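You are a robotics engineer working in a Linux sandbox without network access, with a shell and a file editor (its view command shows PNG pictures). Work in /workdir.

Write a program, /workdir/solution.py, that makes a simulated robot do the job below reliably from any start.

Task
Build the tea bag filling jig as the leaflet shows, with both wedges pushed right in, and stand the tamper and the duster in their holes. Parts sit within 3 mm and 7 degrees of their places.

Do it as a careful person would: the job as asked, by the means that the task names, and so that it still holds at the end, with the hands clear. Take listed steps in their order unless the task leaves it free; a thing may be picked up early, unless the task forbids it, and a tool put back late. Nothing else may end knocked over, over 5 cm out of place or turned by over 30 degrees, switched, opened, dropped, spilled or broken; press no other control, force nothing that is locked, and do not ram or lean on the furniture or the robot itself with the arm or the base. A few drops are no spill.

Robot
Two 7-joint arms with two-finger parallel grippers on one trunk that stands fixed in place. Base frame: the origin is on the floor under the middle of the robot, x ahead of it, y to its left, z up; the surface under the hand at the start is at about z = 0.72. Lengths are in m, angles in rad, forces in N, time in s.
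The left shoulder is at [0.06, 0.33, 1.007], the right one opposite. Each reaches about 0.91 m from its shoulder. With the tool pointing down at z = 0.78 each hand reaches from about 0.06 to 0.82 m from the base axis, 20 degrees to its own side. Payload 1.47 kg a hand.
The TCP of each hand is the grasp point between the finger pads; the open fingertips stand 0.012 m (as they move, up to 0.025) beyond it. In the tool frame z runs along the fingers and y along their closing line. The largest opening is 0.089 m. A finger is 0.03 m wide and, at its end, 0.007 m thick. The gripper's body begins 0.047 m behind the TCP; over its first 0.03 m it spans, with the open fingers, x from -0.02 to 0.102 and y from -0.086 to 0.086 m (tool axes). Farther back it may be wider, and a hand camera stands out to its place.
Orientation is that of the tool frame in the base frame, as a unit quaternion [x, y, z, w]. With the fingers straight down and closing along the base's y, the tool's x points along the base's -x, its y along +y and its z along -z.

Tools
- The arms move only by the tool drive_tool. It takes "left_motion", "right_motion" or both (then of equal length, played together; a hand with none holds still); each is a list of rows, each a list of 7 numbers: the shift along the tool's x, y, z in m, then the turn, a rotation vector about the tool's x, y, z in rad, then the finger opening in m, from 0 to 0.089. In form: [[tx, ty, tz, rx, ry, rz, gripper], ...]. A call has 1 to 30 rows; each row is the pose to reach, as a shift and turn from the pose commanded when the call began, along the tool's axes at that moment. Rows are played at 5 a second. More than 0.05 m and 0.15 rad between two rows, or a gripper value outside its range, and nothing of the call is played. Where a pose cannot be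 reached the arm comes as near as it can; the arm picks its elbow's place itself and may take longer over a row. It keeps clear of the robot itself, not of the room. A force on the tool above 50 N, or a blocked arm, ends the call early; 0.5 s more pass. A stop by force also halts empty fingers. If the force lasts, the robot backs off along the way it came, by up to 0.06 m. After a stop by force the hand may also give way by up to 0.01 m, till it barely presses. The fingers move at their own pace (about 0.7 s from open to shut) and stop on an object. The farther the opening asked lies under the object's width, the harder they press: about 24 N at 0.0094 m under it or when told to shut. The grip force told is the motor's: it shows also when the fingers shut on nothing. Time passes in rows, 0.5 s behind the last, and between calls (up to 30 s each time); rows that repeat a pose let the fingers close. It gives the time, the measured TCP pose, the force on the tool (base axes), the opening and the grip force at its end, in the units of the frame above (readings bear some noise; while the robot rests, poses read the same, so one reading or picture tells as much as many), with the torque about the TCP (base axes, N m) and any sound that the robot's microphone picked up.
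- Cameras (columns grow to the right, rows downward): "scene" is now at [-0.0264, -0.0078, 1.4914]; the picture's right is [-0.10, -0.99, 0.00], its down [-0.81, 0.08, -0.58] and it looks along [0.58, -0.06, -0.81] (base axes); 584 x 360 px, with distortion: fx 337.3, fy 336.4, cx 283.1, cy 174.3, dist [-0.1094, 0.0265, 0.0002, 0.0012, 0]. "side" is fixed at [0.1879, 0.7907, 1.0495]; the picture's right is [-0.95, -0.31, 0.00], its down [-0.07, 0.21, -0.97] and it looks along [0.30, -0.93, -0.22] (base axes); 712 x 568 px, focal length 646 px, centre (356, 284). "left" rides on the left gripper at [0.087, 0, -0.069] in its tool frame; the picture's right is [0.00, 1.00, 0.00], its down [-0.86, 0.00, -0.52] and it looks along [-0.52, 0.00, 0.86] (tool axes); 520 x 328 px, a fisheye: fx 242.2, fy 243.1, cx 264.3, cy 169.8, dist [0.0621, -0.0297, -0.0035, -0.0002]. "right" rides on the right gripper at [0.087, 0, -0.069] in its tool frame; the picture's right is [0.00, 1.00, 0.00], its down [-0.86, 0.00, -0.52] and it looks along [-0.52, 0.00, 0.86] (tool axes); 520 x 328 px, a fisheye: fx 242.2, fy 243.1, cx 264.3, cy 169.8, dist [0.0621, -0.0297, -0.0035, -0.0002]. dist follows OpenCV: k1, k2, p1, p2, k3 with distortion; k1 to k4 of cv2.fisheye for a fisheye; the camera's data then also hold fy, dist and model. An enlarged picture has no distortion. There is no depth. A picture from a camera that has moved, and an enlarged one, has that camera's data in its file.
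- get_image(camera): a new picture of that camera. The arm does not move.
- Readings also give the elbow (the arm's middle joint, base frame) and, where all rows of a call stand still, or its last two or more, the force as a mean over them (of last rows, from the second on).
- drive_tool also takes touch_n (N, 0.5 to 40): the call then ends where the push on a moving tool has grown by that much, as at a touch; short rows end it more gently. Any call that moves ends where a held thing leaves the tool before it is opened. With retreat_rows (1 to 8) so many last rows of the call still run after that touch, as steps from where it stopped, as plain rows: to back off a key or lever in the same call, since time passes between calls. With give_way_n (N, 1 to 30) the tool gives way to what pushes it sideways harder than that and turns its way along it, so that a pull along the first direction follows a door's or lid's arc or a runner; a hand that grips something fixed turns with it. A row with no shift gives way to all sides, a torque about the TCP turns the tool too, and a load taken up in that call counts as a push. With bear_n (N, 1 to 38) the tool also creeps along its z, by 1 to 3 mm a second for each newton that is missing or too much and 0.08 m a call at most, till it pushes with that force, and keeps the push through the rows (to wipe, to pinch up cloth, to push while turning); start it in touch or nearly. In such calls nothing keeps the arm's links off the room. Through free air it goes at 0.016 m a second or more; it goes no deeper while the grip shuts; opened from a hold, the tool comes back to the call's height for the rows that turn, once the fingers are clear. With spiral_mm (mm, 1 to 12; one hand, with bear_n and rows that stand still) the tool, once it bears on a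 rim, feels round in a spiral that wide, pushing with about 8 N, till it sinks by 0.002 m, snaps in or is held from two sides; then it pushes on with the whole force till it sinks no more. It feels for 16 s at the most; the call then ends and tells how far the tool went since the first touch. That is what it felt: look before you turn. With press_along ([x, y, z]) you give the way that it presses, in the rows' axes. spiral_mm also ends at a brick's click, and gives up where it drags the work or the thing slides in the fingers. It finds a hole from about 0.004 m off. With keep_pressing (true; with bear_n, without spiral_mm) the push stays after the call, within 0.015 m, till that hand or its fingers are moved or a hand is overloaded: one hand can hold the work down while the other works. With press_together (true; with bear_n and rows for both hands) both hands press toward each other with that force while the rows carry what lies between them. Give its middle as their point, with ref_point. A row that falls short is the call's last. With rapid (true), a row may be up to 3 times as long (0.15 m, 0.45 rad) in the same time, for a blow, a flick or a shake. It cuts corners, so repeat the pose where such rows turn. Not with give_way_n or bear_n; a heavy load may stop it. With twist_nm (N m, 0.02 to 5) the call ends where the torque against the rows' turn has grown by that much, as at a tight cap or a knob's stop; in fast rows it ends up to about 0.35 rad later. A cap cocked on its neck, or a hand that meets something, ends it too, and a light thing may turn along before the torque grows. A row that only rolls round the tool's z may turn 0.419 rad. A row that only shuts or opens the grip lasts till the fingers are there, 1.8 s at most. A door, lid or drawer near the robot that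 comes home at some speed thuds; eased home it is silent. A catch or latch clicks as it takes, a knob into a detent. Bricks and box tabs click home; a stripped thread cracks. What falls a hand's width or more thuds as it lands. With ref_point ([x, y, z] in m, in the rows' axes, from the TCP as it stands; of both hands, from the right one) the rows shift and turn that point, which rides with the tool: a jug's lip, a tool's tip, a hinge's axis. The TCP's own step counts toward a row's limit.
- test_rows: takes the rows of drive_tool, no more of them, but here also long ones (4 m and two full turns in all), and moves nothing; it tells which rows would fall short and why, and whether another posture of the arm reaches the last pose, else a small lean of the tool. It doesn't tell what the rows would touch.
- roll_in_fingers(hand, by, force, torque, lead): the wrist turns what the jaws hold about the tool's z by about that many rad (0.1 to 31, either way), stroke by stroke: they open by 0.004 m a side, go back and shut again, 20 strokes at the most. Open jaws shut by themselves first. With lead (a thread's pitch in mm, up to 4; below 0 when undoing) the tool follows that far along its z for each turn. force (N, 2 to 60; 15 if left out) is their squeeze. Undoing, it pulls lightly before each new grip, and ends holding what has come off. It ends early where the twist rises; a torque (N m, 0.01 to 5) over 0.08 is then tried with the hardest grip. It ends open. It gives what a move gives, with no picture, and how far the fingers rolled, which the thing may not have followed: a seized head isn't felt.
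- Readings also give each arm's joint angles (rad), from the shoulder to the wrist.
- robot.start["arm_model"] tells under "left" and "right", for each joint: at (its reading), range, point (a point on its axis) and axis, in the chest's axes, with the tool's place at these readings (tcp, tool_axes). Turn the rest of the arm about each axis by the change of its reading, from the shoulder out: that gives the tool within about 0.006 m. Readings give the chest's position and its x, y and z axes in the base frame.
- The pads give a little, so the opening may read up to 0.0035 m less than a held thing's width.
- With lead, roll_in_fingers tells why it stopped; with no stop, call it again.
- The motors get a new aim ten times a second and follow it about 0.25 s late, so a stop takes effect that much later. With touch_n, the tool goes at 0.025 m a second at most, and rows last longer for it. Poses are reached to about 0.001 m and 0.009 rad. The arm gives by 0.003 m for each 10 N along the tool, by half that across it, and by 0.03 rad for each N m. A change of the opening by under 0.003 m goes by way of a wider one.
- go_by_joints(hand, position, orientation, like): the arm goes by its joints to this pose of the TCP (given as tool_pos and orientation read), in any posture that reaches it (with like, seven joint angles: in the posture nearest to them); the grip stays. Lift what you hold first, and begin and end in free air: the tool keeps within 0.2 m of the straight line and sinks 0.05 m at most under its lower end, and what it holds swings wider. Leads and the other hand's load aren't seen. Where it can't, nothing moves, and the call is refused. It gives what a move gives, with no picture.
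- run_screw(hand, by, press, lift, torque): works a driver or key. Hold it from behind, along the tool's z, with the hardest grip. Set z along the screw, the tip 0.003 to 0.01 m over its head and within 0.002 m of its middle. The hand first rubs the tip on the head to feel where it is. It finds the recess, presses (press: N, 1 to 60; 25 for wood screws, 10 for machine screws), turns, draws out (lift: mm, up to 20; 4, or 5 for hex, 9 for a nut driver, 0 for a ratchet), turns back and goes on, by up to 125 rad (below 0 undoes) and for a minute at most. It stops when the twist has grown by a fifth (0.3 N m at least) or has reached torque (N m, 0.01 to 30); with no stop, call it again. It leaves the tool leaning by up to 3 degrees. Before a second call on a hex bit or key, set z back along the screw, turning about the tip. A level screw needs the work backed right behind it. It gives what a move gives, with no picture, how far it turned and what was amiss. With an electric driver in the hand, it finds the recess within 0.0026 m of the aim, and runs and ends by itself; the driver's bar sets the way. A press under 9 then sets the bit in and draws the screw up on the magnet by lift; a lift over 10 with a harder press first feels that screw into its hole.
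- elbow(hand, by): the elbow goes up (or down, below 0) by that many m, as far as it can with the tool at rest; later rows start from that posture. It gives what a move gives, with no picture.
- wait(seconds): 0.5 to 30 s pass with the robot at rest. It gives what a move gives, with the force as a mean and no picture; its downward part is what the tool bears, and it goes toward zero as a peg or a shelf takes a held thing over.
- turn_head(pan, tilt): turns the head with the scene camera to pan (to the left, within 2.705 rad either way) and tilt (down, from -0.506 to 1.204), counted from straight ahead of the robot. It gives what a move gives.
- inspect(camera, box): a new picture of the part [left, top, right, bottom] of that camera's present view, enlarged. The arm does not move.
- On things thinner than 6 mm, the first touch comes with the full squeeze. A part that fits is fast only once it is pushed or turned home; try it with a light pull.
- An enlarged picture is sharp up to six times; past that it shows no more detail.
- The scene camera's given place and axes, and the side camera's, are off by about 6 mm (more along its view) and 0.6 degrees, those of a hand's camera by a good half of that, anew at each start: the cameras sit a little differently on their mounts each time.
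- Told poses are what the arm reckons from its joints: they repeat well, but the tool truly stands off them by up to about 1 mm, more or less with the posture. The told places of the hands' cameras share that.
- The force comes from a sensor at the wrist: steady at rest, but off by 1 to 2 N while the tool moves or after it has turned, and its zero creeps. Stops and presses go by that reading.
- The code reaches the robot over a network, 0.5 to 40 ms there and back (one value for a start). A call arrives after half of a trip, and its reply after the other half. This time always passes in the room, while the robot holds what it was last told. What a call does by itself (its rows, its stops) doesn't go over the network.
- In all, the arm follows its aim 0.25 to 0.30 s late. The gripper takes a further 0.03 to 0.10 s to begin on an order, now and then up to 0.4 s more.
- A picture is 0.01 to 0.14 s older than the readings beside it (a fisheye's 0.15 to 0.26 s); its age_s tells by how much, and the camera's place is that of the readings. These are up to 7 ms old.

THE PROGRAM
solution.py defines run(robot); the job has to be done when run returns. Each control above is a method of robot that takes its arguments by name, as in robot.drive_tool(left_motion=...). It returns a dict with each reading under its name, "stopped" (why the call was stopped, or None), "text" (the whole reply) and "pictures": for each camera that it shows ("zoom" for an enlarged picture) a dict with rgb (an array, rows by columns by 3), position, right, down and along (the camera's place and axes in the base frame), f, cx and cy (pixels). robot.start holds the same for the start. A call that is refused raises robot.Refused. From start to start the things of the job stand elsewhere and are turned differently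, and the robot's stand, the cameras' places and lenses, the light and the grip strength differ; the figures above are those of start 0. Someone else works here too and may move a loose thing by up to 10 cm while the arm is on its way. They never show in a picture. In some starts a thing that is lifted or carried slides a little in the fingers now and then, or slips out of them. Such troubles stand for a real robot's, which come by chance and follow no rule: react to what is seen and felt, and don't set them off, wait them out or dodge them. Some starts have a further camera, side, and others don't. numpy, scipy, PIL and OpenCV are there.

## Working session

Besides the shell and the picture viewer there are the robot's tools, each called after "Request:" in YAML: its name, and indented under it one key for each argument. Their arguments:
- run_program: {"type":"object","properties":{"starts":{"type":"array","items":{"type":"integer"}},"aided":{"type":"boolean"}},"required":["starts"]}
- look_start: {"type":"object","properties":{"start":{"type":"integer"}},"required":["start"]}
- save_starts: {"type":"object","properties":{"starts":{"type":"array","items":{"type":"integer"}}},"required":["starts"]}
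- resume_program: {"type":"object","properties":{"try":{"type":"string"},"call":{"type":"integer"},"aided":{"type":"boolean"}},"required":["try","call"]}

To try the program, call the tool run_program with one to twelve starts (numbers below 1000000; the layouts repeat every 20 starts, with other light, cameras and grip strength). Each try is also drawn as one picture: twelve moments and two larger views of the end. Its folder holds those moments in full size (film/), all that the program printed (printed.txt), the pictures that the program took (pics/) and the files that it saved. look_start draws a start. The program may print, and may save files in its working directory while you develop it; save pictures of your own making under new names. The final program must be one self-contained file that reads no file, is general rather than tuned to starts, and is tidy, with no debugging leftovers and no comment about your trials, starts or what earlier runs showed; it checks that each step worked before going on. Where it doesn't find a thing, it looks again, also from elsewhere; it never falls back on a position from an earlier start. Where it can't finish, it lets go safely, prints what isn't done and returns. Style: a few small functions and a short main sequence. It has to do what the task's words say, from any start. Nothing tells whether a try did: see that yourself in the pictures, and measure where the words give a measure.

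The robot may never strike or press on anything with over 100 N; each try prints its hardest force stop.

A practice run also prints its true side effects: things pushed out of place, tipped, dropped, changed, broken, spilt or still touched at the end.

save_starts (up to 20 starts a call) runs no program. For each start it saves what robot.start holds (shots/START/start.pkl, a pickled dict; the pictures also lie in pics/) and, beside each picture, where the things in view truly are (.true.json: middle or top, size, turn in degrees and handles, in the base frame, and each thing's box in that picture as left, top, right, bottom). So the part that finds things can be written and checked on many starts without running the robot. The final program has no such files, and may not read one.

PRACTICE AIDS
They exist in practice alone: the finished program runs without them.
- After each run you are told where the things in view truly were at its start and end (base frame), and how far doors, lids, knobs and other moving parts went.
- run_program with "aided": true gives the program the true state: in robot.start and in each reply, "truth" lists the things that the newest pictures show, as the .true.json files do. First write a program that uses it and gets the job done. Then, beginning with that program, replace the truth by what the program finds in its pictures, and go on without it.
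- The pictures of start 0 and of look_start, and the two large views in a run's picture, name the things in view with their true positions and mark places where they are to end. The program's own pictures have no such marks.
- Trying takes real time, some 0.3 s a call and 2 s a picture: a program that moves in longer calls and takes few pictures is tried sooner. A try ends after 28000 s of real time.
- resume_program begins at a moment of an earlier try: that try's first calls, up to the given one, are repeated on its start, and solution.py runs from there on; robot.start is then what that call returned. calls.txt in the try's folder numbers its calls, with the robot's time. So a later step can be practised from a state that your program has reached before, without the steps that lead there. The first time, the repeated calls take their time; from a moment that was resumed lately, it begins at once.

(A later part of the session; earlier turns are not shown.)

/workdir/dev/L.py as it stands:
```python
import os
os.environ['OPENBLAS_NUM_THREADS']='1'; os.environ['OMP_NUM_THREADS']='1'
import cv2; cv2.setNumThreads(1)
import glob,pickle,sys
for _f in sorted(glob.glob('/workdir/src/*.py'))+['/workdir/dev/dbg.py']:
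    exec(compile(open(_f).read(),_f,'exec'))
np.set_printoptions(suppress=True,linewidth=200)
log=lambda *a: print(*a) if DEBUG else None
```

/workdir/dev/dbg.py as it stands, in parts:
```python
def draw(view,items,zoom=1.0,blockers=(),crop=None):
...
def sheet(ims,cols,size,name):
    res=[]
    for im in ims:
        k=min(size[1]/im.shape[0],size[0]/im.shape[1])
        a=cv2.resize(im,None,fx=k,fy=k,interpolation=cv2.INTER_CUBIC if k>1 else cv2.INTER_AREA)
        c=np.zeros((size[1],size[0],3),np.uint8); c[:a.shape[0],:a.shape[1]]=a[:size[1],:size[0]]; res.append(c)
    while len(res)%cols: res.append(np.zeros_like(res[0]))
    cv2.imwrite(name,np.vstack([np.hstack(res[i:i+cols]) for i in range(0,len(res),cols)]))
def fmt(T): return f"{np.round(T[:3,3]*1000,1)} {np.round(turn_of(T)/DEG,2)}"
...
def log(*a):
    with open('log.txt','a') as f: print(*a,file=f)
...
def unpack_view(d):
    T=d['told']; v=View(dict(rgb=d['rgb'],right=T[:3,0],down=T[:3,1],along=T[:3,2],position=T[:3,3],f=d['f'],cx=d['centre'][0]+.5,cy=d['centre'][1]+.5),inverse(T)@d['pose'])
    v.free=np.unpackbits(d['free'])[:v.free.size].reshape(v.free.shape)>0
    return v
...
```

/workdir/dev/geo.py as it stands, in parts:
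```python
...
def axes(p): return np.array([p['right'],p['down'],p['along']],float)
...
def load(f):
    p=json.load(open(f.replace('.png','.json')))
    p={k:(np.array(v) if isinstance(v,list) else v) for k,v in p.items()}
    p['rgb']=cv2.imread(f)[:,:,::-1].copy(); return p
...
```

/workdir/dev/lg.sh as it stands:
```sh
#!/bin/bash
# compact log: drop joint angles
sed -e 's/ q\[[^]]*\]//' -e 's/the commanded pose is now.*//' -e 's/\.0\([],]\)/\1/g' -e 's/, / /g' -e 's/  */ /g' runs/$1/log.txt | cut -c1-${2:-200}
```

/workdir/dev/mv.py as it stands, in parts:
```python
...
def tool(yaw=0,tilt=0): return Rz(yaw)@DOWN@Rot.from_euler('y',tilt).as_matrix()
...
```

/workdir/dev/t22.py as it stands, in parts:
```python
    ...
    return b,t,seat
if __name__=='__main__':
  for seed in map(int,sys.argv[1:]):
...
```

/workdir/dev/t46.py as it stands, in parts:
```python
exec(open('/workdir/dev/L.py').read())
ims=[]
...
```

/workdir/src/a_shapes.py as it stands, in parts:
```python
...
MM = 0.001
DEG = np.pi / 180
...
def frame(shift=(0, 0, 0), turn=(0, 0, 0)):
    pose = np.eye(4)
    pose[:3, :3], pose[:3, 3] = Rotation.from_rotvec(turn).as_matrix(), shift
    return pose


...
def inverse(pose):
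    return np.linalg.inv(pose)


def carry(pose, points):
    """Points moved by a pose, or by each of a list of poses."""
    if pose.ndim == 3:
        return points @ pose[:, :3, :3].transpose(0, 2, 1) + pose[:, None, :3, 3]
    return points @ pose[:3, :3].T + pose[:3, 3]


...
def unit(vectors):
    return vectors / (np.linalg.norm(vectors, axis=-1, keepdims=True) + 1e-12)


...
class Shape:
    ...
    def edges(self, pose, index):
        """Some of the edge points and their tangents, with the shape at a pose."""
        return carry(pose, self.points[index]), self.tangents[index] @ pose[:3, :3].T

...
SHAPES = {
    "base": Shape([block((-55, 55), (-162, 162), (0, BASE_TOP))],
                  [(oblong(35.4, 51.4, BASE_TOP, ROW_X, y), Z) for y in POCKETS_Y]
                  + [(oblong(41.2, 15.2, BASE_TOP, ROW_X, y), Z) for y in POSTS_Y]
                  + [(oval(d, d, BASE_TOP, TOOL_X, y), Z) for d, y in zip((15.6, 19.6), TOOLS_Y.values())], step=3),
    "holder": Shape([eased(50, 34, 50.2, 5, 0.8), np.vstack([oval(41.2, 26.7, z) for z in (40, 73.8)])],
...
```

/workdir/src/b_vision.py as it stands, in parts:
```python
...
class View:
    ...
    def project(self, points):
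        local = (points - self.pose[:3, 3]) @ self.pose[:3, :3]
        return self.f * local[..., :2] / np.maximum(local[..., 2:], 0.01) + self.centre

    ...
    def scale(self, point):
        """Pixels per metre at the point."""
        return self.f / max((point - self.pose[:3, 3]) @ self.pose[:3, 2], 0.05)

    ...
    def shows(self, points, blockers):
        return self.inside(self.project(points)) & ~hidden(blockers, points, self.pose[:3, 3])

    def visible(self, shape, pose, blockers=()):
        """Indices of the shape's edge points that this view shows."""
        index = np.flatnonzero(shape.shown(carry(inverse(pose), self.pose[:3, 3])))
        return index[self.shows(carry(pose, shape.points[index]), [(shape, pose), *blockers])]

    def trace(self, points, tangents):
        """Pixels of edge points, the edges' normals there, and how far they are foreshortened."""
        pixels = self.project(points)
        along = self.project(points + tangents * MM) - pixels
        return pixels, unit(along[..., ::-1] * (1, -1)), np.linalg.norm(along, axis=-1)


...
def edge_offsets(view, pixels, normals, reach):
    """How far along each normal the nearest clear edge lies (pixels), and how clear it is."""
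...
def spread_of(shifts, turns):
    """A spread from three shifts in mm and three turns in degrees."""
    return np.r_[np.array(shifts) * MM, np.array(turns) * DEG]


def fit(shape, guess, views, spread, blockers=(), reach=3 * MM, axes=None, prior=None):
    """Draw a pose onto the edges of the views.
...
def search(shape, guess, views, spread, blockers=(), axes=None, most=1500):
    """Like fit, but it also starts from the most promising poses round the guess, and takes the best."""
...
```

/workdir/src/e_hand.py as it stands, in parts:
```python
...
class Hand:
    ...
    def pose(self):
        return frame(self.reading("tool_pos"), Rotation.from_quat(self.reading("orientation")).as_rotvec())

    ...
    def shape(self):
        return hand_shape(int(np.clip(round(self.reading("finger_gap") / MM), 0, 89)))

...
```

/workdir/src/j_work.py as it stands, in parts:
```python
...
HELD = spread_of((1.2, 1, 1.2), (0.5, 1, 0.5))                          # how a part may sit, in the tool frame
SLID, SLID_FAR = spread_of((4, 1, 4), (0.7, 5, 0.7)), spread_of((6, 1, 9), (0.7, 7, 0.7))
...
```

View /workdir/v/a.png

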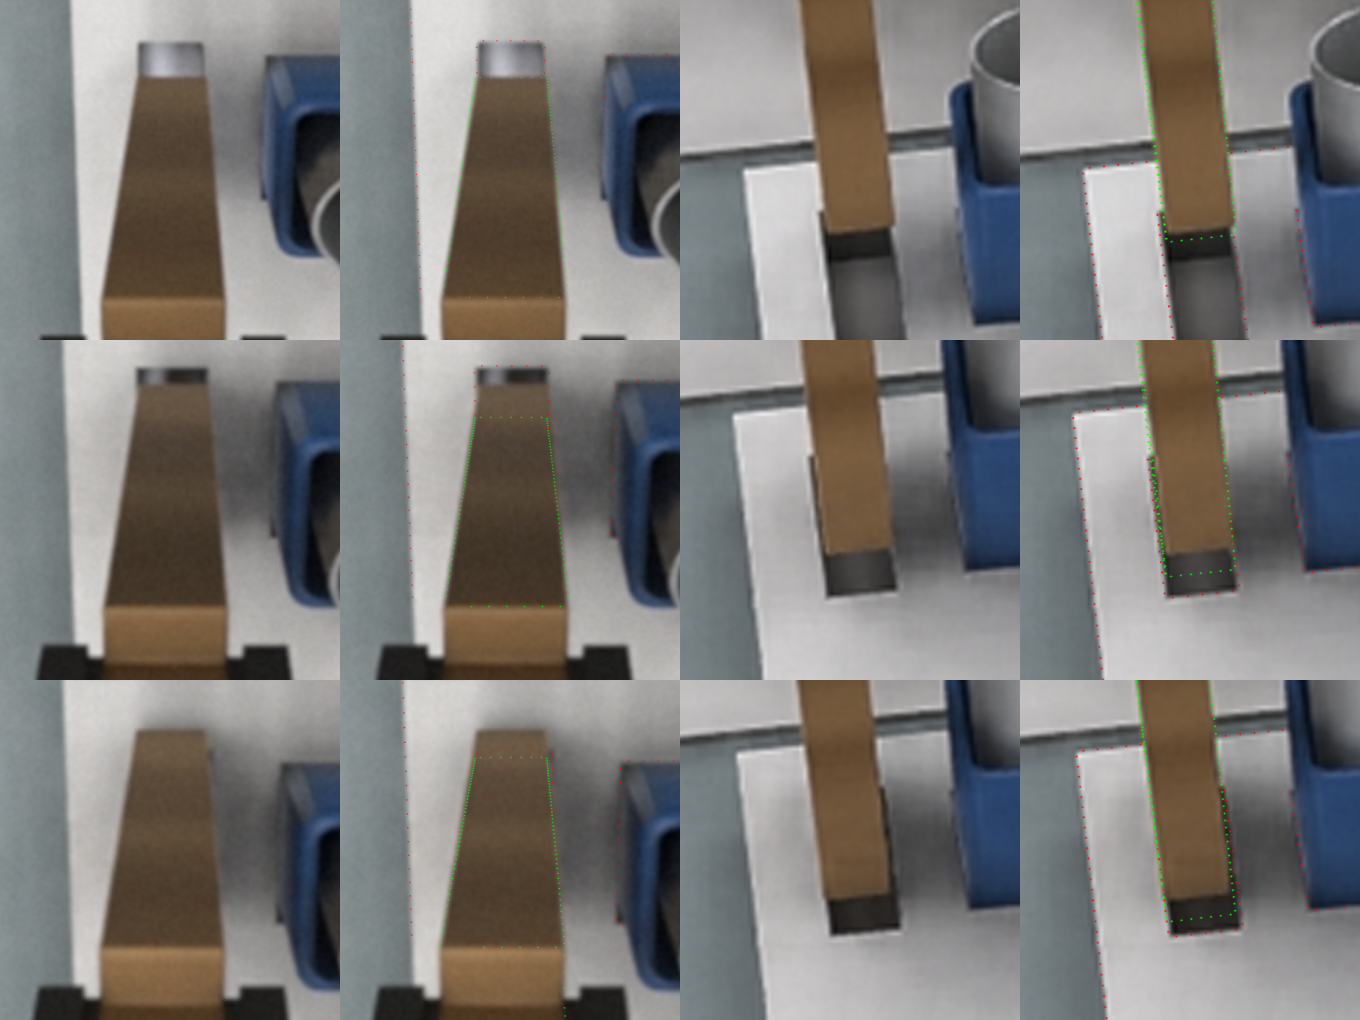

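```bash
cd /workdir; cat > dev/t47.py <<'EOF'
import glob,re
for f in sorted(glob.glob('/workdir/runs/0[12][0-9]_*/log.txt')):
    if f.split('/')[-2]<'017': continue
    n=0; cur=None; out=[]
    for l in open(f):
        if l.startswith('PLAN'): cur=[l.split()[2],[],0]; out.append(cur)
        if l.startswith(('pick ','  held','  seated')): n+=1
        if l.startswith('  slid') and cur: cur[1].append(f'k{n+1} '+re.sub(r'\s+',' ',l[7:].strip()))
        if 'CAUGHT' in l and cur: cur[2]+=1
    for k,s,c in out:
        if s or c: print(f.split('/')[-2],k,'caught',c,*s[:3],sep=' | ')
EOF
python dev/t47.py
```

```text
017_start3 | [ | caught | 5
017_start5 | [ | caught | 4
017_start5 | [ | caught | 4
018_start1 | upright | caught | 39
018_start22 | upright | caught | 4
018_start37 | upright | caught | 8
018_start6 | holder | caught | 2
018_start6 | tamper | caught | 2
019_start1 | duster | caught | 1
019_start24 | tamper | caught | 1
019_start28 | tamper | caught | 2
019_start54 | bar | caught | 4
019_start54 | tamper | caught | 2
019_start57 | bar | caught | 2
021_start25 | upright | caught | 1
021_start25 | tamper | caught | 2
021_start25 | duster | caught | 3
021_start30 | tamper | caught | 2
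021_start31 | upright | caught | 1
021_start32 | wedge | caught | 1
021_start35 | tamper | caught | 12
021_start35 | tamper | caught | 15
021_start35 | tamper | caught | 10
022_start31 | wedge | caught | 0 | k2 [-3.7 -0.9 3.1] [ 0.6 4.51 -0.29] 0.86 0.55
022_start31 | funnel | caught | 2 | k17 [ 1.7 -0.4 -0.9] [-0.01 -5.37 -0.1 ] 0.91 0.8
022_start31 | tamper | caught | 0 | k29 [-0.8 -0.3 0.7] [-0.66 -0.03 0.15] 0.93 0.84
023_start35 | tamper | caught | 22 | k6 [-1.1 -0.3 -2.1] [ 0.25 3.64 -0.31] 0.8 0.68 | k8 [-5.7 0. -1.2] [-0.17 13.68 0.38] 0.83 0.43
023_start35 | tamper | caught | 22 | k10 [-2.6 -1. 5. ] [-0.26 0.37 0.63] 0.85 0.72 | k14 [-0.5 -0.1 -3.7] [ 0.35 1.82 -0.36] 0.79 0.68 | k15 [-1.4 -0.1 -2.2] [-0.02 3.95 0.11] 0.78 0.66
024_start62 | funnel | caught | 0 | k60 [-0.5 -2.1 -0.1] [-0.66 -0.06 -0.01] 0.83 0.71
024_start69 | upright | caught | 6
024_start69 | upright | caught | 13 | k27 [ 1.4 0. -1.1] [ 0.21 -3.79 -0.01] 0.9 0.75
024_start70 | wedge | caught | 0 | k30 [-1.7 0.2 1.3] [-0.1 1.62 0.27] 1.0 0.8
024_start70 | wedge | caught | 0 | k32 [ 1.1 0.1 -0.5] [ 0.16 -2.38 -0.51] 0.89 0.78
024_start72 | wedge | caught | 0 | k35 [ 1.1 0.2 -0.7] [-0.01 -1.52 -0.17] 0.88 0.76
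024_start72 | wedge | caught | 0 | k39 [ 0.2 -0.6 -2.2] [-0.03 1.59 0.45] 0.87 0.69
024_start76 | holder | caught | 0 | k14 [-1.6 0.5 1.9] [-0.09 0.06 -0.06] 0.83 0.74
```

```bash
cd /workdir; cat dev/t32.py; head -c 1500 dev/t34.py; ls dev
```

```text
import glob,re,sys,collections,numpy as np
rows=collections.defaultdict(list)
for f in sorted(sum([glob.glob(f'/workdir/runs/{p}_*/log.txt') for p in sys.argv[1:]],[])):
    cur=None
    for l in open(f):
        if l.startswith('PLAN'):
            cur=dict(run=f.split('/')[3],kind=l.split()[2],reg=[],held=[],caught=0); rows[cur['kind']].append(cur)
        elif cur is None: continue
        elif l.startswith('  reg'): cur['reg'].append(tuple(map(float,l.split()[-2:])))
        elif l.startswith('  held'): cur['held'].append([float(x) for x in re.findall(r'-?\d+\.?\d*(?:e[-+]\d+)?',l)])
        elif 'CAUGHT' in l: cur['caught']+=1
for k,rs in rows.items():
    rs=[r for r in rs if len(r['reg'])>=4 and len(r['held'])>=2]
    H=np.array([r['held'][0] for r in rs]); H2=np.array([r['held'][1] for r in rs])
    print(k,len(rs),'caught',sum(r['caught']>0 for r in rs),'| first held median',np.round(np.median(H,0),1),'abs90',np.round(np.percentile(np.abs(H[:,:6]),90,axis=0),1),'second abs90',np.round(np.percentile(np.abs(H2[:,:6]),90,axis=0),1))
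    print('   hand seen pct',np.percentile([r['reg'][2][1] for r in rs],[0,5,25,50]),'scene seen pct',np.percentile([r['reg'][3][1] for r in rs],[0,5,25,50]))
    for r in rs:
        if r['caught']: print('     ',r['run'],r['caught'],r['reg'][2:4],r['held'][0],r['held'][1])
import glob,re,sys,collections,numpy as np
# the last descent before each release: stopped? final force, vs seated
st=collections.defaultdict(list)
for f in sorted(sum([glob.glob(f'/workdir/runs/{p}_*/log.txt') for p in sys.argv[1:]],[])):
    L=open(f).read().split('\n'); kind=None
    for i,l in enumerate(L):
        if l.startswith('PLAN'): kind=l.split()[2]
        if l.startswith('  seated') and kind!='wedge':
            d=[x for x in L[i-8:i] if "'touch_n': 6" in x]
            if d: st[kind].append(('stopped' in d[-1], float(re.search(r'F\[[^,]*,[^,]*,([^\]]*)\]',d[-1]).group(1))))
for k,v in st.items(): print(k,len(v),'stopped',sum(a for a,b in v),'else Fz',np.round([b for a,b in v if not a],1)[:25])
L.py
build.sh
dbg.py
ed.py
geo.py
lg.sh
m1.py
m2.py
m3.py
m4.py
mem.sh
mkdata.py
mkres.py
mont.py
mv.py
ov.py
ovj.py
sv.py
t1.py
t10.py
t11.py
t12.py
t13.py
t14.py
t15.py
t16.py
t17.py
t18.py
t19.py
t2.py
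t20.py
t21.py
t22.py
t23.py
t24.py
t25.py
t26.py
t27.py
t28.py
t29.py
t3.py
t30.py
t31.py
t32.py
t33.py
t34.py
t35.py
t36.py
t37.py
t38.py
t39.py
t4.py
t40.py
t41.py
t42.py
t43.py
t44.py
t45.py
t46.py
t47.py
t5.py
t5b.py
t6.py
t7.py
t8.py
t9.py
tu_holder.py
tu_up.py
x_cal.py
x_exp.py
x_run.py
x_state.py
x_survey.py
x_tmp.py
```

```bash
cd /workdir; cat > dev/t48.py <<'EOF'
exec(open('/workdir/dev/L.py').read())
import re
def backing(shape,pose,views,blockers,axes,spread):
    nudged=[axes@frame(e[:3],e[3:])@inverse(axes)@pose for e in np.diag(spread)*1e-3]; S,W,F=[],[],[]
    for view in views:
        index=view.visible(shape,pose,blockers)
        if len(index)<5: continue
        px,n,st=view.trace(*shape.edges(pose,index)); off,clear=edge_offsets(view,px,n,1.5)
        S.append(np.column_stack([np.sum((view.project(carry(p,shape.points[index]))-px)*n,axis=1) for p in nudged])*1e3)
        W.append(st*shape.lengths[index]/MM/8); F.append(np.minimum(1,2*clear)*(np.abs(off)<1.125))
    if not S: return 0
    S,W,F=map(np.concatenate,(S,W,F)); lev=W*np.sum(S@np.linalg.inv(S.T*W@S+np.eye(6))*S,axis=1)
    return lev@F/lev.sum()
def cases(D):
    n=0; out=[]; cur=None
    for l in open(D+'/log.txt'):
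        if l.startswith('PLAN'): cur=[]; ok=True
        if l.startswith(('pick ','  held','  seated')): n+=1
        if l.startswith('  held'): cur.append(n)
        if 'CAUGHT' in l or 'SETBACK' in l: ok=False
        if l.startswith('  seated') and cur and ok and len(cur)>=2: out.append(cur[1]); cur=[]
    return [glob.glob(f'{D}/k{k:03d}_held*')[0] for k in out]
def cands(shape,guess,views,bodies,tool):
    m=search(shape,guess,views,HELD,bodies,tool,most=300); s=search(shape,guess,views,SLID,bodies,tool,most=4000); return m,s
if __name__=='__main__':
    rng=np.random.default_rng(0); R=[]
    for D in sys.argv[2:]:
        for f in cases(D):
            d=pickle.load(open(f,'rb')); sh=SHAPES[d['kind']]; vs=[unpack_view(v) for v in d['views']]; bl=[(SHAPES[k],p) for k,p in d['things']]; T=d['pose']; tool=d['tool']
            for slide_ in (0,1):
                ch=frame(rng.normal(0,1,3)*(0.8,0.4,0.8)*MM,rng.normal(0,1,3)*(0.2,0.4,0.2)*DEG)
                if slide_: ch=frame(rng.uniform(-1,1,3)*(4,0,4)*MM,Y*rng.uniform(-6,6)*DEG*(0.3 if d['kind']=='bar' else 1))@ch
                g=tool@ch@inverse(tool)@T; row=[f,d['kind'],slide_]
                foot=np.array([-0.0195,0,0.003]) if d['kind']=='wedge' else 0*Z
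                for m in cands(sh,g,vs,bl,tool):
                    e=carry(m.pose,foot)-carry(T,foot); row+=[np.linalg.norm(e[:2])*1000,m.quality,m.seen,backing(sh,m.pose,vs,bl,tool,SLID)]
                R.append(row)
        pickle.dump(R,open(sys.argv[1],'wb'))
EOF
(timeout 570 python dev/t48.py /tmp/r1.pkl runs/024_start{62,69,70,72} runs/021_start{25,30} > /tmp/a.txt 2>&1 &); timeout 570 python dev/t48.py /tmp/r2.pkl runs/024_start{75,76} runs/019_start{1,24,28,54} > /tmp/b.txt 2>&1; sleep 20; cat /tmp/a.txt /tmp/b.txt; python - <<'EOF'
import pickle,numpy as np
R=pickle.load(open('/tmp/r1.pkl','rb'))+pickle.load(open('/tmp/r2.pkl','rb')); print(len(R))
K=np.array([r[1] for r in R]); A=np.array([r[2:] for r in R],float); sl,e1,q1,s1,b1,e2,q2,s2,b2=A.T
for name,pick in [('never',0*sl>0),('old',(q1<0.88)&(q2>q1+0.09)&(s2>0.7*s1))]+[(f'b{t}',(b2>b1+t)&(s2>0.7*s1)) for t in (0.03,0.06,0.1,0.15)]+[(f'qb{t}',(b2+q2>b1+q1+t)&(s2>0.7*s1)) for t in (0.05,0.1,0.15,0.2)]:
    e=np.where(pick,e2,e1); print(name,[ (int(((e>1.2)&(sl==k)).sum()),int(((e>2.5)&(sl==k)).sum())) for k in (0,1)], {k:int(((e>1.2)&(K==k)).sum()) for k in np.unique(K)})
print('oracle',[(int(((np.minimum(e1,e2)>1.2)&(sl==k)).sum())) for k in (0,1)])
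EOF
```

```text
338
never [(0, 0), (88, 67)] {np.str_('bar'): 3, np.str_('duster'): 8, np.str_('funnel'): 19, np.str_('holder'): 25, np.str_('tamper'): 5, np.str_('upright'): 13, np.str_('wedge'): 15}
old [(0, 0), (21, 12)] {np.str_('bar'): 1, np.str_('duster'): 5, np.str_('funnel'): 3, np.str_('holder'): 1, np.str_('tamper'): 4, np.str_('upright'): 4, np.str_('wedge'): 3}
b0.03 [(0, 0), (15, 9)] {np.str_('bar'): 0, np.str_('duster'): 5, np.str_('funnel'): 2, np.str_('holder'): 0, np.str_('tamper'): 4, np.str_('upright'): 3, np.str_('wedge'): 1}
b0.06 [(0, 0), (15, 10)] {np.str_('bar'): 0, np.str_('duster'): 5, np.str_('funnel'): 2, np.str_('holder'): 0, np.str_('tamper'): 4, np.str_('upright'): 3, np.str_('wedge'): 1}
b0.1 [(0, 0), (21, 12)] {np.str_('bar'): 1, np.str_('duster'): 5, np.str_('funnel'): 3, np.str_('holder'): 1, np.str_('tamper'): 5, np.str_('upright'): 3, np.str_('wedge'): 3}
b0.15 [(0, 0), (33, 19)] {np.str_('bar'): 1, np.str_('duster'): 5, np.str_('funnel'): 3, np.str_('holder'): 7, np.str_('tamper'): 5, np.str_('upright'): 7, np.str_('wedge'): 5}
qb0.05 [(0, 0), (15, 10)] {np.str_('bar'): 0, np.str_('duster'): 5, np.str_('funnel'): 2, np.str_('holder'): 0, np.str_('tamper'): 4, np.str_('upright'): 3, np.str_('wedge'): 1}
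qb0.1 [(0, 0), (16, 11)] {np.str_('bar'): 0, np.str_('duster'): 5, np.str_('funnel'): 3, np.str_('holder'): 0, np.str_('tamper'): 4, np.str_('upright'): 3, np.str_('wedge'): 1}
qb0.15 [(0, 0), (18, 10)] {np.str_('bar'): 1, np.str_('duster'): 5, np.str_('funnel'): 3, np.str_('holder'): 1, np.str_('tamper'): 4, np.str_('upright'): 3, np.str_('wedge'): 1}
qb0.2 [(0, 0), (21, 11)] {np.str_('bar'): 1, np.str_('duster'): 5, np.str_('funnel'): 3, np.str_('holder'): 2, np.str_('tamper'): 4, np.str_('upright'): 4, np.str_('wedge'): 2}
oracle [0, 15]
```

```bash
cd /workdir; cat > dev/t49.py <<'EOF'
exec(open('/workdir/dev/t48.py').read().split("if __name__")[0])
def load(f):
    d=pickle.load(open(f,'rb')); return d,SHAPES[d['kind']],[unpack_view(v) for v in d['views']],[(SHAPES[k],p) for k,p in d['things']]
D='runs/024_start69/'
for a,c in ((26,27),(27,28),(28,29),(20,21),(21,22),(22,23)):
    p=load(glob.glob(f'{D}k{a:03d}*')[0])[0]; d,sh,vs,bl=load(glob.glob(f'{D}k{c:03d}*')[0])
    # the tool as the views have it
    tool=vs[0].pose@inverse(unpack_view(p['views'][0]).pose)@p['tool']; g=vs[0].pose@inverse(unpack_view(p['views'][0]).pose)@p['pose']
    for m in cands(sh,g,vs,bl,tool): print(a,c,fmt(inverse(g)@m.pose),round(m.quality,2),round(backing(sh,m.pose,vs,bl,tool,SLID),2))
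R=pickle.load(open('/tmp/r1.pkl','rb'))+pickle.load(open('/tmp/r2.pkl','rb'))
for r in R:
    if min(r[3],r[7])>1.2: print(r[0][5:],np.round(r[3:],2), end=' '); d,sh,vs,bl=load(r[0]); print('true',round(backing(sh,d['pose'],vs,bl,d['tool'],SLID),2))
EOF
python dev/t49.py; dev/lg.sh 024_start69 150 | awk '/PLAN upright/{n++} n==1' | sed -e 's/stopped in row \([0-9]*\).*/STOP\1/' | grep -v "touch_n': 12\|reg" | head -60
```

```text
26 27 [ 0.3  0.4 -0. ] [ 0.23 -0.14 -0.25] 0.75 0.74
26 27 [ 0.4  3.5 -0.4] [ 2.04 -0.18 -0.4 ] 0.78 0.77
27 28 [0.5 0.2 0. ] [ 0.09 -0.33  0.13] 0.9 0.81
27 28 [ 0.9 -0.3  0.1] [-0.19 -0.55  0.3 ] 0.93 0.84
28 29 [ 0.1  0.4 -0.1] [ 0.23 -0.11 -0.01] 0.92 0.83
28 29 [ 0.2 -1.2  0.1] [-0.69 -0.16 -0.08] 0.91 0.88
20 21 [-0.2  0.7  1.1] [ 0.58  0.03 -0.17] 0.85 0.76
20 21 [-0.2  0.3  0.2] [-0.07  0.12 -0.25] 0.83 0.77
21 22 [0.2 0.1 0.1] [-0.05 -0.16 -0.21] 0.83 0.78
21 22 [-0.3 -0.2 -0.9] [ 0.85  0.06 -0.23] 0.84 0.83
22 23 [-0.   0.2  0.1] [ 0.06 -0.01 -0.13] 0.78 0.77
22 23 [-0.7 -1.2  4.9] [-0.01  0.08 -0.4 ] 0.81 0.67
024_start62/k025_held_upright.pkl [13.09  0.63  0.67  0.54  2.16  0.85  0.65  0.85] true 0.88
024_start62/k069_held_duster.pkl [7.75 0.6  0.64 0.54 6.25 0.65 0.66 0.69] true 0.79
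024_start69/k039_held_wedge.pkl [1.48 0.61 0.44 0.67 3.99 0.68 0.45 0.7 ] true 0.78
024_start70/k061_held_tamper.pkl [4.13 0.75 0.83 0.7  4.91 0.71 0.85 0.79] true 0.82
024_start70/k065_held_duster.pkl [8.26 0.69 0.69 0.57 1.28 0.84 0.71 0.81] true 0.84
024_start72/k063_held_tamper.pkl [3.06 0.74 0.8  0.61 4.43 0.77 0.79 0.85] true 0.81
024_start72/k067_held_duster.pkl [8.01 0.57 0.66 0.54 5.96 0.68 0.7  0.72] true 0.82
021_start25/k047_held_funnel.pkl [8.48 0.5  0.59 0.49 1.45 0.91 0.54 0.9 ] true 0.8
021_start25/k055_held_funnel.pkl [4.36 0.43 0.53 0.42 5.04 0.62 0.56 0.63] true 0.89
021_start30/k019_held_upright.pkl [3.05 0.84 0.67 0.71 2.93 0.83 0.67 0.61] true 0.94
021_start30/k069_held_duster.pkl [7.64 0.55 0.73 0.5  6.05 0.77 0.72 0.79] true 0.82
024_start75/k059_held_tamper.pkl [2.57 0.77 0.76 0.78 4.74 0.74 0.77 0.85] true 0.87
024_start75/k063_held_duster.pkl [7.97 0.67 0.66 0.64 6.86 0.75 0.66 0.82] true 0.84
024_start76/k063_held_tamper.pkl [3.73 0.74 0.78 0.72 2.43 0.78 0.78 0.77] true 0.92
019_start54/k021_held_upright.pkl [10.85  0.51  0.57  0.53  1.5   0.92  0.59  0.87] true 0.9
PLAN upright upright right 0.43 [-1.180e+02 -3.265e+02 -1.000e-01] [ 1.8000e-01 -6.0000e-02 1.7679e+02] [ 20. -140. 8.] [ -0. -0. -90.]
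 #150 281s r drive [0 0 0 0 0 0 30] -> [709 -74.7 862.6] F[0 0 0.2] g30.0 
 #151 282s r drive [13.6 -0.1 -78.8 0 0 -0 30] -> [709.2 -75 943] F[-0.1 0.1 0.4] g30.0 
 #152 286s r go_by -> [569.9 -490.3 943.7] F[-0.2 -0.1 0.1] g30.0 
 #153 287s r drive [0 -0.1 40 -0 0 -0 30] -> [570.5 -490.7 904.6] F[-0.1 0.1 0.3] g30.0 
pick upright right moved [-1. -0.5 -0.6] [ 0.15 -0.25 -1.07] 0.93 0.93
 #156 292s r drive [-0.8 -1.5 71 -3.5 1.9 19.8 30] {'touch_n': 5} -> [572 -490.1 832.8] F[0.1 0.1 0.1] g30.0 
 #157 293s r drive [0 0 0 0 0 0 2] -> [571.9 -490.1 832.8] F[0 0 0.3] g14.0 
 #158 294s r drive [0.1 0.2 -40 0 0 -0 2] -> [571.4 -490 873.5] F[-0.1 -0.1 -0.4] g14.0 
 #159 297s r go_by -> [709.2 -304.2 948.9] F[0.3 -0.1 -0.1] g14.0 
 #160 300s r drive [0 0 60 0 0 0 2] {'touch_n': 8} -> [709.1 -304.6 888.9] F[0.2 0 -0.3] g14.0 
 held [-1.1 -0. -0.8] [-0.14 0.37 0.13] 0.83 0.62
 vs seat [-0.8 0.1 46.7] [ 0.43 0.2 -0.41]
 #164 305s r drive [0.7 0.4 21.7 -3.5 -7.5 -7.1 2] {'touch_n': 6} -> [709.3 -305.2 867.2] F[-0.1 0.1 -0.5] g14.0 
 held [ 0.3 0.4 -0.1] [ 0.15 -0.03 0.15] 0.85 0.63
 vs seat [ 0.8 -0.9 25. ] [-0.18 -0.07 -0.15]
 #168 309s r drive [0.6 -0.6 6 1.2 3.2 -2.5 2] {'touch_n': 6} -> [709.7 -304.2 861.3] F[0 0.1 -0.3] g14.0 
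 #169 310s r drive [0.3 0.4 7.8 3.2 -4.8 5.4 2] {'touch_n': 6} -> [710.9 -305.3 855.3] F[-1.4 -0.1 2.5] g14.0 
 #170 312s r drive [-0.8 -0.7 20.8 1.2 3.2 -2.6 2] {'touch_n': 6} -> [710.8 -305.2 855.3] F[-0.1 0.1 -0.2] g14.0 STOP3
 CAUGHT upright 12.8
 #172 313s r drive [-0.6 -1.5 -0.2 1.2 1.2 -2.6 2] {'touch_n': 6} -> [709.4 -303.3 861.2] F[-0.1 -0.1 -0.4] g14.0 
 #173 315s r drive [0.6 0.3 7.7 1.2 1.2 -2.6 2] {'touch_n': 6} -> [710 -304.2 854.9] F[-0.6 -0.7 2.7] g14.0 
 #174 316s r drive [0.1 -0.6 20.4 -4.8 1.2 3.5 2] {'touch_n': 6} -> [709.8 -304 854.1] F[-0.3 -0.6 -0.7] g14.0 STOP3
 CAUGHT upright 11.6
 held [ 0.4 -0.4 -0.2] [-0.21 -0.09 0.14] 0.82 0.62
 vs seat [-0.8 0.4 19.8] [-0.11 -0.19 0.08]
 #179 321s r drive [-0.7 1.2 -5.2 3.2 1.9 1.4 2] {'touch_n': 6} -> [709.7 -304.7 867] F[0.2 -0.2 -0.4] g14.0 
 held [-0.6 -0.2 0.1] [-0.06 0.11 -0.01] 0.86 0.63
 vs seat [-0. -0.3 24.5] [-0.02 -0.25 0.08]
 #183 324s r drive [0.3 0.5 5.5 4.4 0.4 1.3 2] {'touch_n': 6} -> [709.6 -305.5 861.4] F[-0.1 0 -0.4] g14.0 
 #184 326s r drive [0.5 -0.3 8 -3.6 0.4 1.4 2] {'touch_n': 6} -> [710.1 -304.7 855.5] F[-2.3 0.1 2.9] g14.0 
 #185 328s r drive [0.1 0.5 21.1 -1.6 -3.6 -6.6 2] {'touch_n': 6} -> [709.4 -304.6 852.8] F[0 -0.2 -1] g14.0 STOP4
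 CAUGHT upright 10.4
 #187 329s r drive [-0 -0.8 2 -1.6 -1.6 -0.6 2] {'touch_n': 6} -> [710.2 -304.8 861.2] F[0 0.1 -0.5] g14.0 
 #188 331s r drive [-0.1 -0.6 7.8 -1.6 -1.6 -0.6 2] {'touch_n': 6} -> [710.4 -303.9 854.9] F[-0.8 -0.1 2.7] g14.0 
 #189 332s r drive [-0.1 0.3 20.5 0.4 -1.6 -0.7 2] {'touch_n': 6} -> [710.4 -304.2 854.4] F[-0.7 -0.3 -0.2] g14.0 STOP3
 CAUGHT upright 12.0
 #191 334s r drive [0 2.4 0.7 -1.6 -1.6 -0.6 2] {'touch_n': 6} -> [709.6 -306.2 860.7] F[-0.1 0 -0.6] g14.0 
 #192 336s r drive [0.5 -0 7.3 -1.6 -1.6 -0.6 2] {'touch_n': 6} -> [710.7 -305.3 855] F[-0.5 1.3 2.3] g14.0 
 #193 337s r drive [-0.4 0.8 20.6 4.4 0.4 -0.7 2] {'touch_n': 6} -> [710.6 -305.6 854.9] F[-0.2 0.9 0.4] g14.0 STOP3
 CAUGHT upright 12.5
 #195 338s r drive [0.8 -0.7 -0.5 2.4 0.4 -0.7 2] {'touch_n': 6} -> [710.8 -304.7 862] F[0.3 -0.1 -0.4] g14.0 
 #196 340s r drive [0.6 0.5 8.6 2.4 0.4 -0.7 2] {'touch_n': 6} -> [711.1 -305.6 855.4] F[-1.5 0.2 3.3] g14.0 
 #197 341s r drive [0.4 -0.3 21 4.4 2.4 1.3 2] {'touch_n': 6} -> [711.5 -305.2 854.9] F[-0.2 0.8 -0.4] g14.0 STOP3
 CAUGHT upright 12.5
 #199 343s r drive [-3.1 -0.5 -0 -1.6 4.4 1.4 2] {'touch_n': 6} -> [708.1 -305.3 861.1] F[-0.2 -0.1 -0.5] g14.0 
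 #200 345s r drive [0.7 -0.1 7.7 -1.6 -3.6 -0.6 2] {'touch_n': 6} -> [709.2 -305.1 854.7] F[1 0.1 0.9] g14.0 
 #201 347s r drive [-0.1 0 20.3 2.4 0.4 -0.7 2] {'touch_n': 6} -> [709.5 -304.7 841.1] F[0 0 1.4] g14.0 STOP7
 #202 348s r drive [0 0 0 0 0 0 20] -> [709.3 -304.7 840.7] F[-0.3 0.1 0.2] g20.3 
 #203 350s r drive [-0.3 -0 -80 0 0 0 20] -> [709.2 -305.7 920.4] F[-0.1 -0.1 0] g20.3 
 seated [ 0.6 -0.5 -0.2] [ 0.07 -0.2 0.03] 0.87 0.83
```

```bash
cd /workdir; cat > dev/t50.py <<'EOF'
import glob,re,numpy as np
P=re.compile(r'-> \[([^\]]*)\] F\[([^\]]*)\]')
def pf(l):
    m=P.search(l); return np.array(eval(m.group(1))),np.array(eval(m.group(2))),'stopped' in l
for f in sorted(glob.glob('/workdir/runs/0[12][0-9]_*/log.txt')):
    if f.split('/')[-2]<'018': continue
    L=open(f).read().split('\n'); ev=[]
    for i,l in enumerate(L):
        if l.startswith('PLAN'): ev=[]; kind=l.split()[2]
        if 'CAUGHT' in l and 'wedge' not in l:
            d=[x for x in L[i-3:i] if "'touch_n': 6" in x]
            if len(d)==3: ev.append((pf(d[1]),pf(d[0])[1],float(l.split()[-1])))
            else: ev.append((pf(d[-1]),0,float(l.split()[-1])))
        if l.startswith('  seated') and ev:
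            end=pf([x for x in L[i-8:i] if "'touch_n': 6" in x][-1])[0]
            print(f.split('/')[-2],kind,*[f"{s:.0f}{'S' if e[2] else ''} F{np.round((e[1]-b)[:2],1)} to{np.round((end-e[0])[:2],1)};" for e,b,s in ev[:4]]); ev=[]
EOF
python dev/t50.py | sed 's/\[ */[/g; s/ *\]/]/g; s/  */ /g'
```

```text
018_start22 upright 13S F[-1. 0.] to[0.2 1.1]; 14S F[0.1 -0.9] to[-1.2 -0.6]; 15S F[0.1 0.1] to[-1.6 0.8]; 15S F[-0.5 0.3] to[-3.3 0.7];
018_start37 upright 15S F[-0.3 0.2] to[-0.5 -1.2]; 16S F[-0.3 -0.3] to[-0.1 -1.4]; 16S F[-0.5 0.4] to[-1. -0.5]; 18S F[0.3 -0.1] to[-3. -1.4];
018_start6 holder 14S F[-1.7 0.4] to[-0.4 -0.3]; 15S F[-0.9 -0.4] to[-0.6 -1.1];
018_start6 tamper 13S F[0.4 0.2] to[-0.5 -1.1]; 14S F[0.5 -0.6] to[-0.3 -1.8];
019_start1 duster 11S F[0. -0.1] to[-0.6 0.8];
019_start24 tamper 14S F[-0.1 0.] to[-0.2 0.2];
019_start28 tamper 13S F[0.1 0.] to[0.2 -0.1]; 13S F[-0.4 0.1] to[-0.2 -0.4];
019_start54 bar 16S F[0.2 0.7] to[3.4 -1.9]; 16S F[-0.4 0.] to[2.8 -3.5]; 32S F[-0.6 -0.3] to[-0.6 -1.4]; 33S F[-0.2 -0.1] to[-0.6 -2.3];
019_start54 tamper 17S F[0.1 0.1] to[1. -0.2]; 17S F[-0.1 -0.3] to[-0.2 -1.8];
019_start57 bar 7S F[0.2 -0.1] to[0.2 0.4]; 7S F[-0.2 -0.7] to[0. -0.9];
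021_start25 upright 12S F[-0.3 -0.2] to[-0.3 0.7];
021_start25 tamper 11S F[0.1 -0.2] to[5.1 -1.4]; 11S F[0.1 0.7] to[4.9 -2.7];
021_start25 duster 16S F[0.2 0.5] to[2.8 2.1]; 16S F[-0.2 -0.1] to[2.6 1.2]; 16S F[-0.1 0.4] to[0.7 0.4];
021_start30 tamper 13S F[-0.2 -0.1] to[0. -0.4]; 12S F[-0.1 -0.4] to[-0.3 -0.7];
021_start31 upright 14S F[0.2 -0.2] to[-0.3 0.7];
021_start35 tamper 15S F[-0.1 0.] to[-4.2 0.6]; 15S F[0.1 -0.2] to[-5. -0.2]; 17S F[0.3 -0.1] to[-2.1 1.4]; 17S F[0.3 -0.3] to[-2.2 0.2];
021_start35 tamper 16S F[-0.1 0.3] to[0.1 -1.5]; 16S F[0.1 0.3] to[0.2 -1.]; 16S F[-0.1 0.1] to[-6. 0.2]; 16S F[0.3 -0.4] to[-5.9 0.4];
021_start35 tamper 15S F[0.2 -0.1] to[-7.1 -3.4]; 15S F[0.7 -0.2] to[-6.2 -3.5]; 15S F[-0.5 0.1] to[-3.4 -2.1]; 15S F[-0.2 0.2] to[-2.9 -3.6];
022_start31 funnel 42 F[-0.7 0.] to[0. -1.2]; 42 F[-0.7 0.4] to[-0.5 -1.9];
024_start69 upright 13 F[-1.4 -0.2] to[-1.4 0.6]; 12 F[-0.5 -0.6] to[-0.5 -0.5]; 10 F[-2.2 0.1] to[-0.6 0.]; 12 F[-0.8 -0.2] to[-0.9 -0.8];
024_start69 upright 14 F[-1.7 -0.3] to[-1.5 -0.9]; 14 F[-0.5 -0.8] to[-1.3 -1.4]; 14 F[-0.9 -0.7] to[-1.9 -0.3]; 14 F[-1. -1.4] to[-1.9 0.];
```

```bash
cd /workdir; cat > dev/t51.py <<'EOF'
exec(open('/workdir/dev/L.py').read())
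# best low views of an upright's foot
kind=sys.argv[1]; C=[]
for D in sorted(glob.glob('runs/02[14]_*')):
    th=pickle.load(open(sorted(glob.glob(D+'/s*_*.pkl'))[0],'rb'))['things']; bl=[(SHAPES[t[0]],t[1]) for t in th]
    for v in map(unpack_view,pickle.load(open(sorted(glob.glob(D+'/v*.pkl'))[0],'rb'))['views']):
        for k,p in th:
            if k==kind and p[2,3]<0.723 and v.shows(carry(p,np.array([[0,0,0.001]]))+unit(v.pose[:3,3]-p[:3,3])*0.025,bl)[0]:
                d=unit(v.pose[:3,3]-p[:3,3]); C.append((v.scale(p[:3,3])*(1-d[2])**1.5,v,p,bl,d))
C.sort(key=lambda c:-c[0]); ims=[]
for _,v,p,bl,d in C[:6]:
    p=fit(SHAPES[kind],p,[v],spread_of((1,1,1),(.3,.3,1))).pose
    c=v.project(p[:3,3]); R=int(0.028*v.scale(p[:3,3])); z=8; print(np.round(d@p[:3,:3],2),round(v.scale(p[:3,3])))
    for items in ([],[(SHAPES[kind],p)]):
        im=draw(v,items,z); a=((c-R)*z).astype(int).clip(0); ims.append(im[a[1]:a[1]+2*R*z,a[0]:a[0]+2*R*z])
sheet(ims,4,(340,340),'v/a.png')
EOF
python dev/t51.py upright
```

```text
[0.89 0.14 0.43] 546
[0.83 0.31 0.46] 565
[0.83 0.32 0.45] 561
[ 0.04 -0.87  0.5 ] 625
[ 0.69 -0.55  0.47] 573
[0.53 0.7  0.49] 597
```

View /workdir/v/a.png

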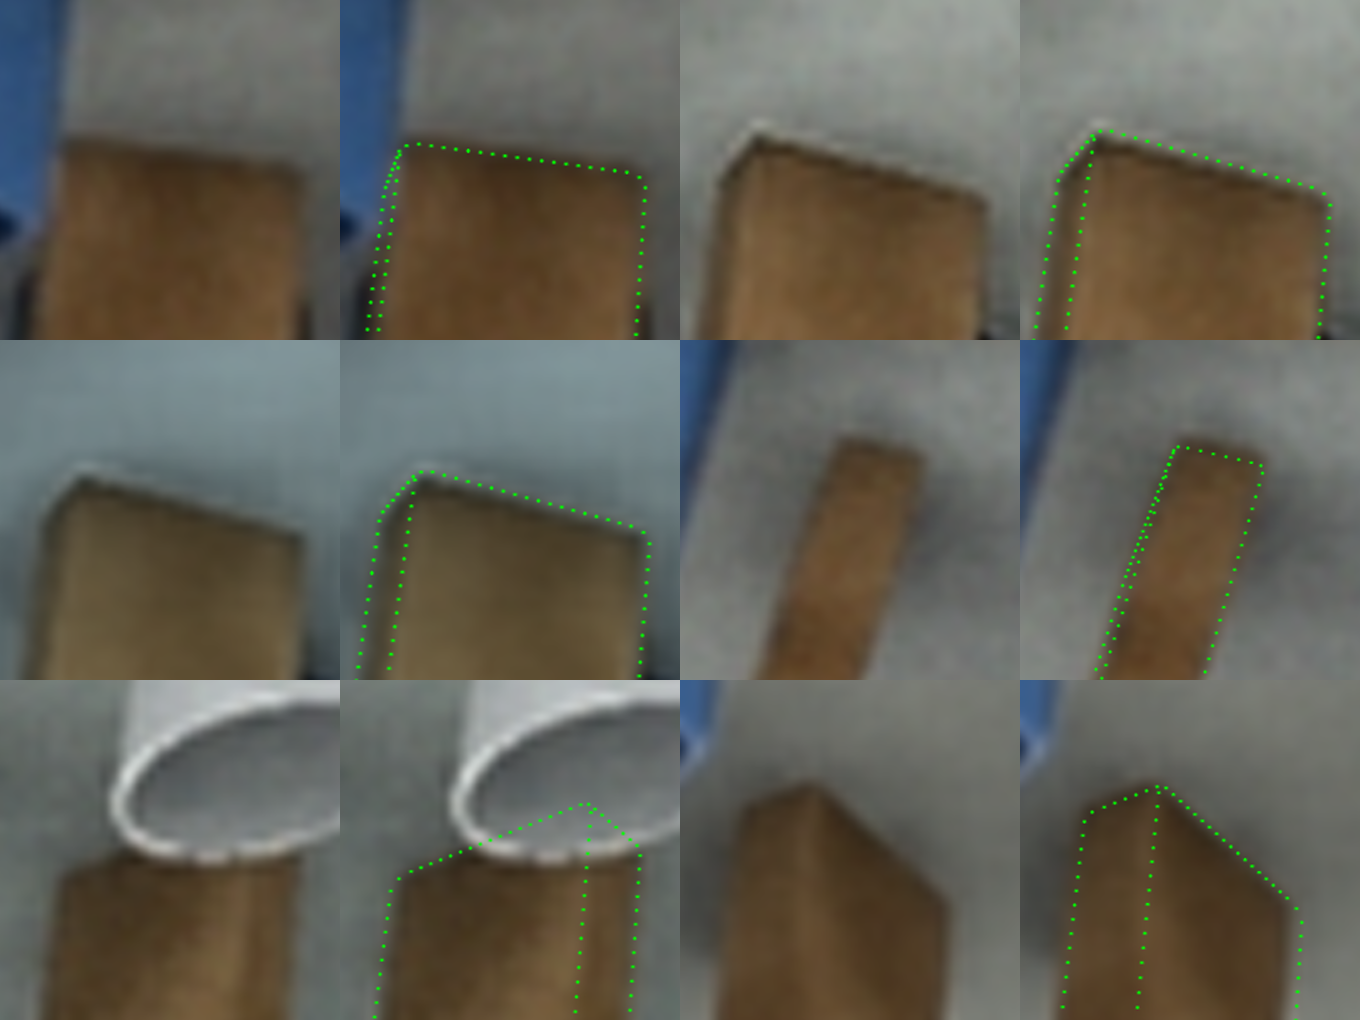

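```bash
cd /workdir; ls; wc -l src/*.py solution.py; cat dev/build.sh
```

```text
data
dev
pics
runs
shots
solution.py
src
src_old1
src_old2
src_old3
src_old4
src_old5
src_old6
start0
v
   260 src/a_shapes.py
   220 src/b_vision.py
    67 src/c_arm.py
   247 src/d_plan.py
    89 src/e_hand.py
   145 src/f_bench.py
    91 src/g_survey.py
   272 src/h_find.py
   200 src/i_plan.py
   287 src/j_work.py
    71 src/k_main.py
  2060 solution.py
  4009 total
#!/bin/bash
cd /workdir
if [ $# -eq 0 ]; then cat src/*.py | grep -v '#dev$' > solution.py; else cat src/*.py > solution.py; fi
for f in "$@"; do cat dev/$f.py >> solution.py; done
python -c "import ast;ast.parse(open('solution.py').read())"; wc -l solution.py
```

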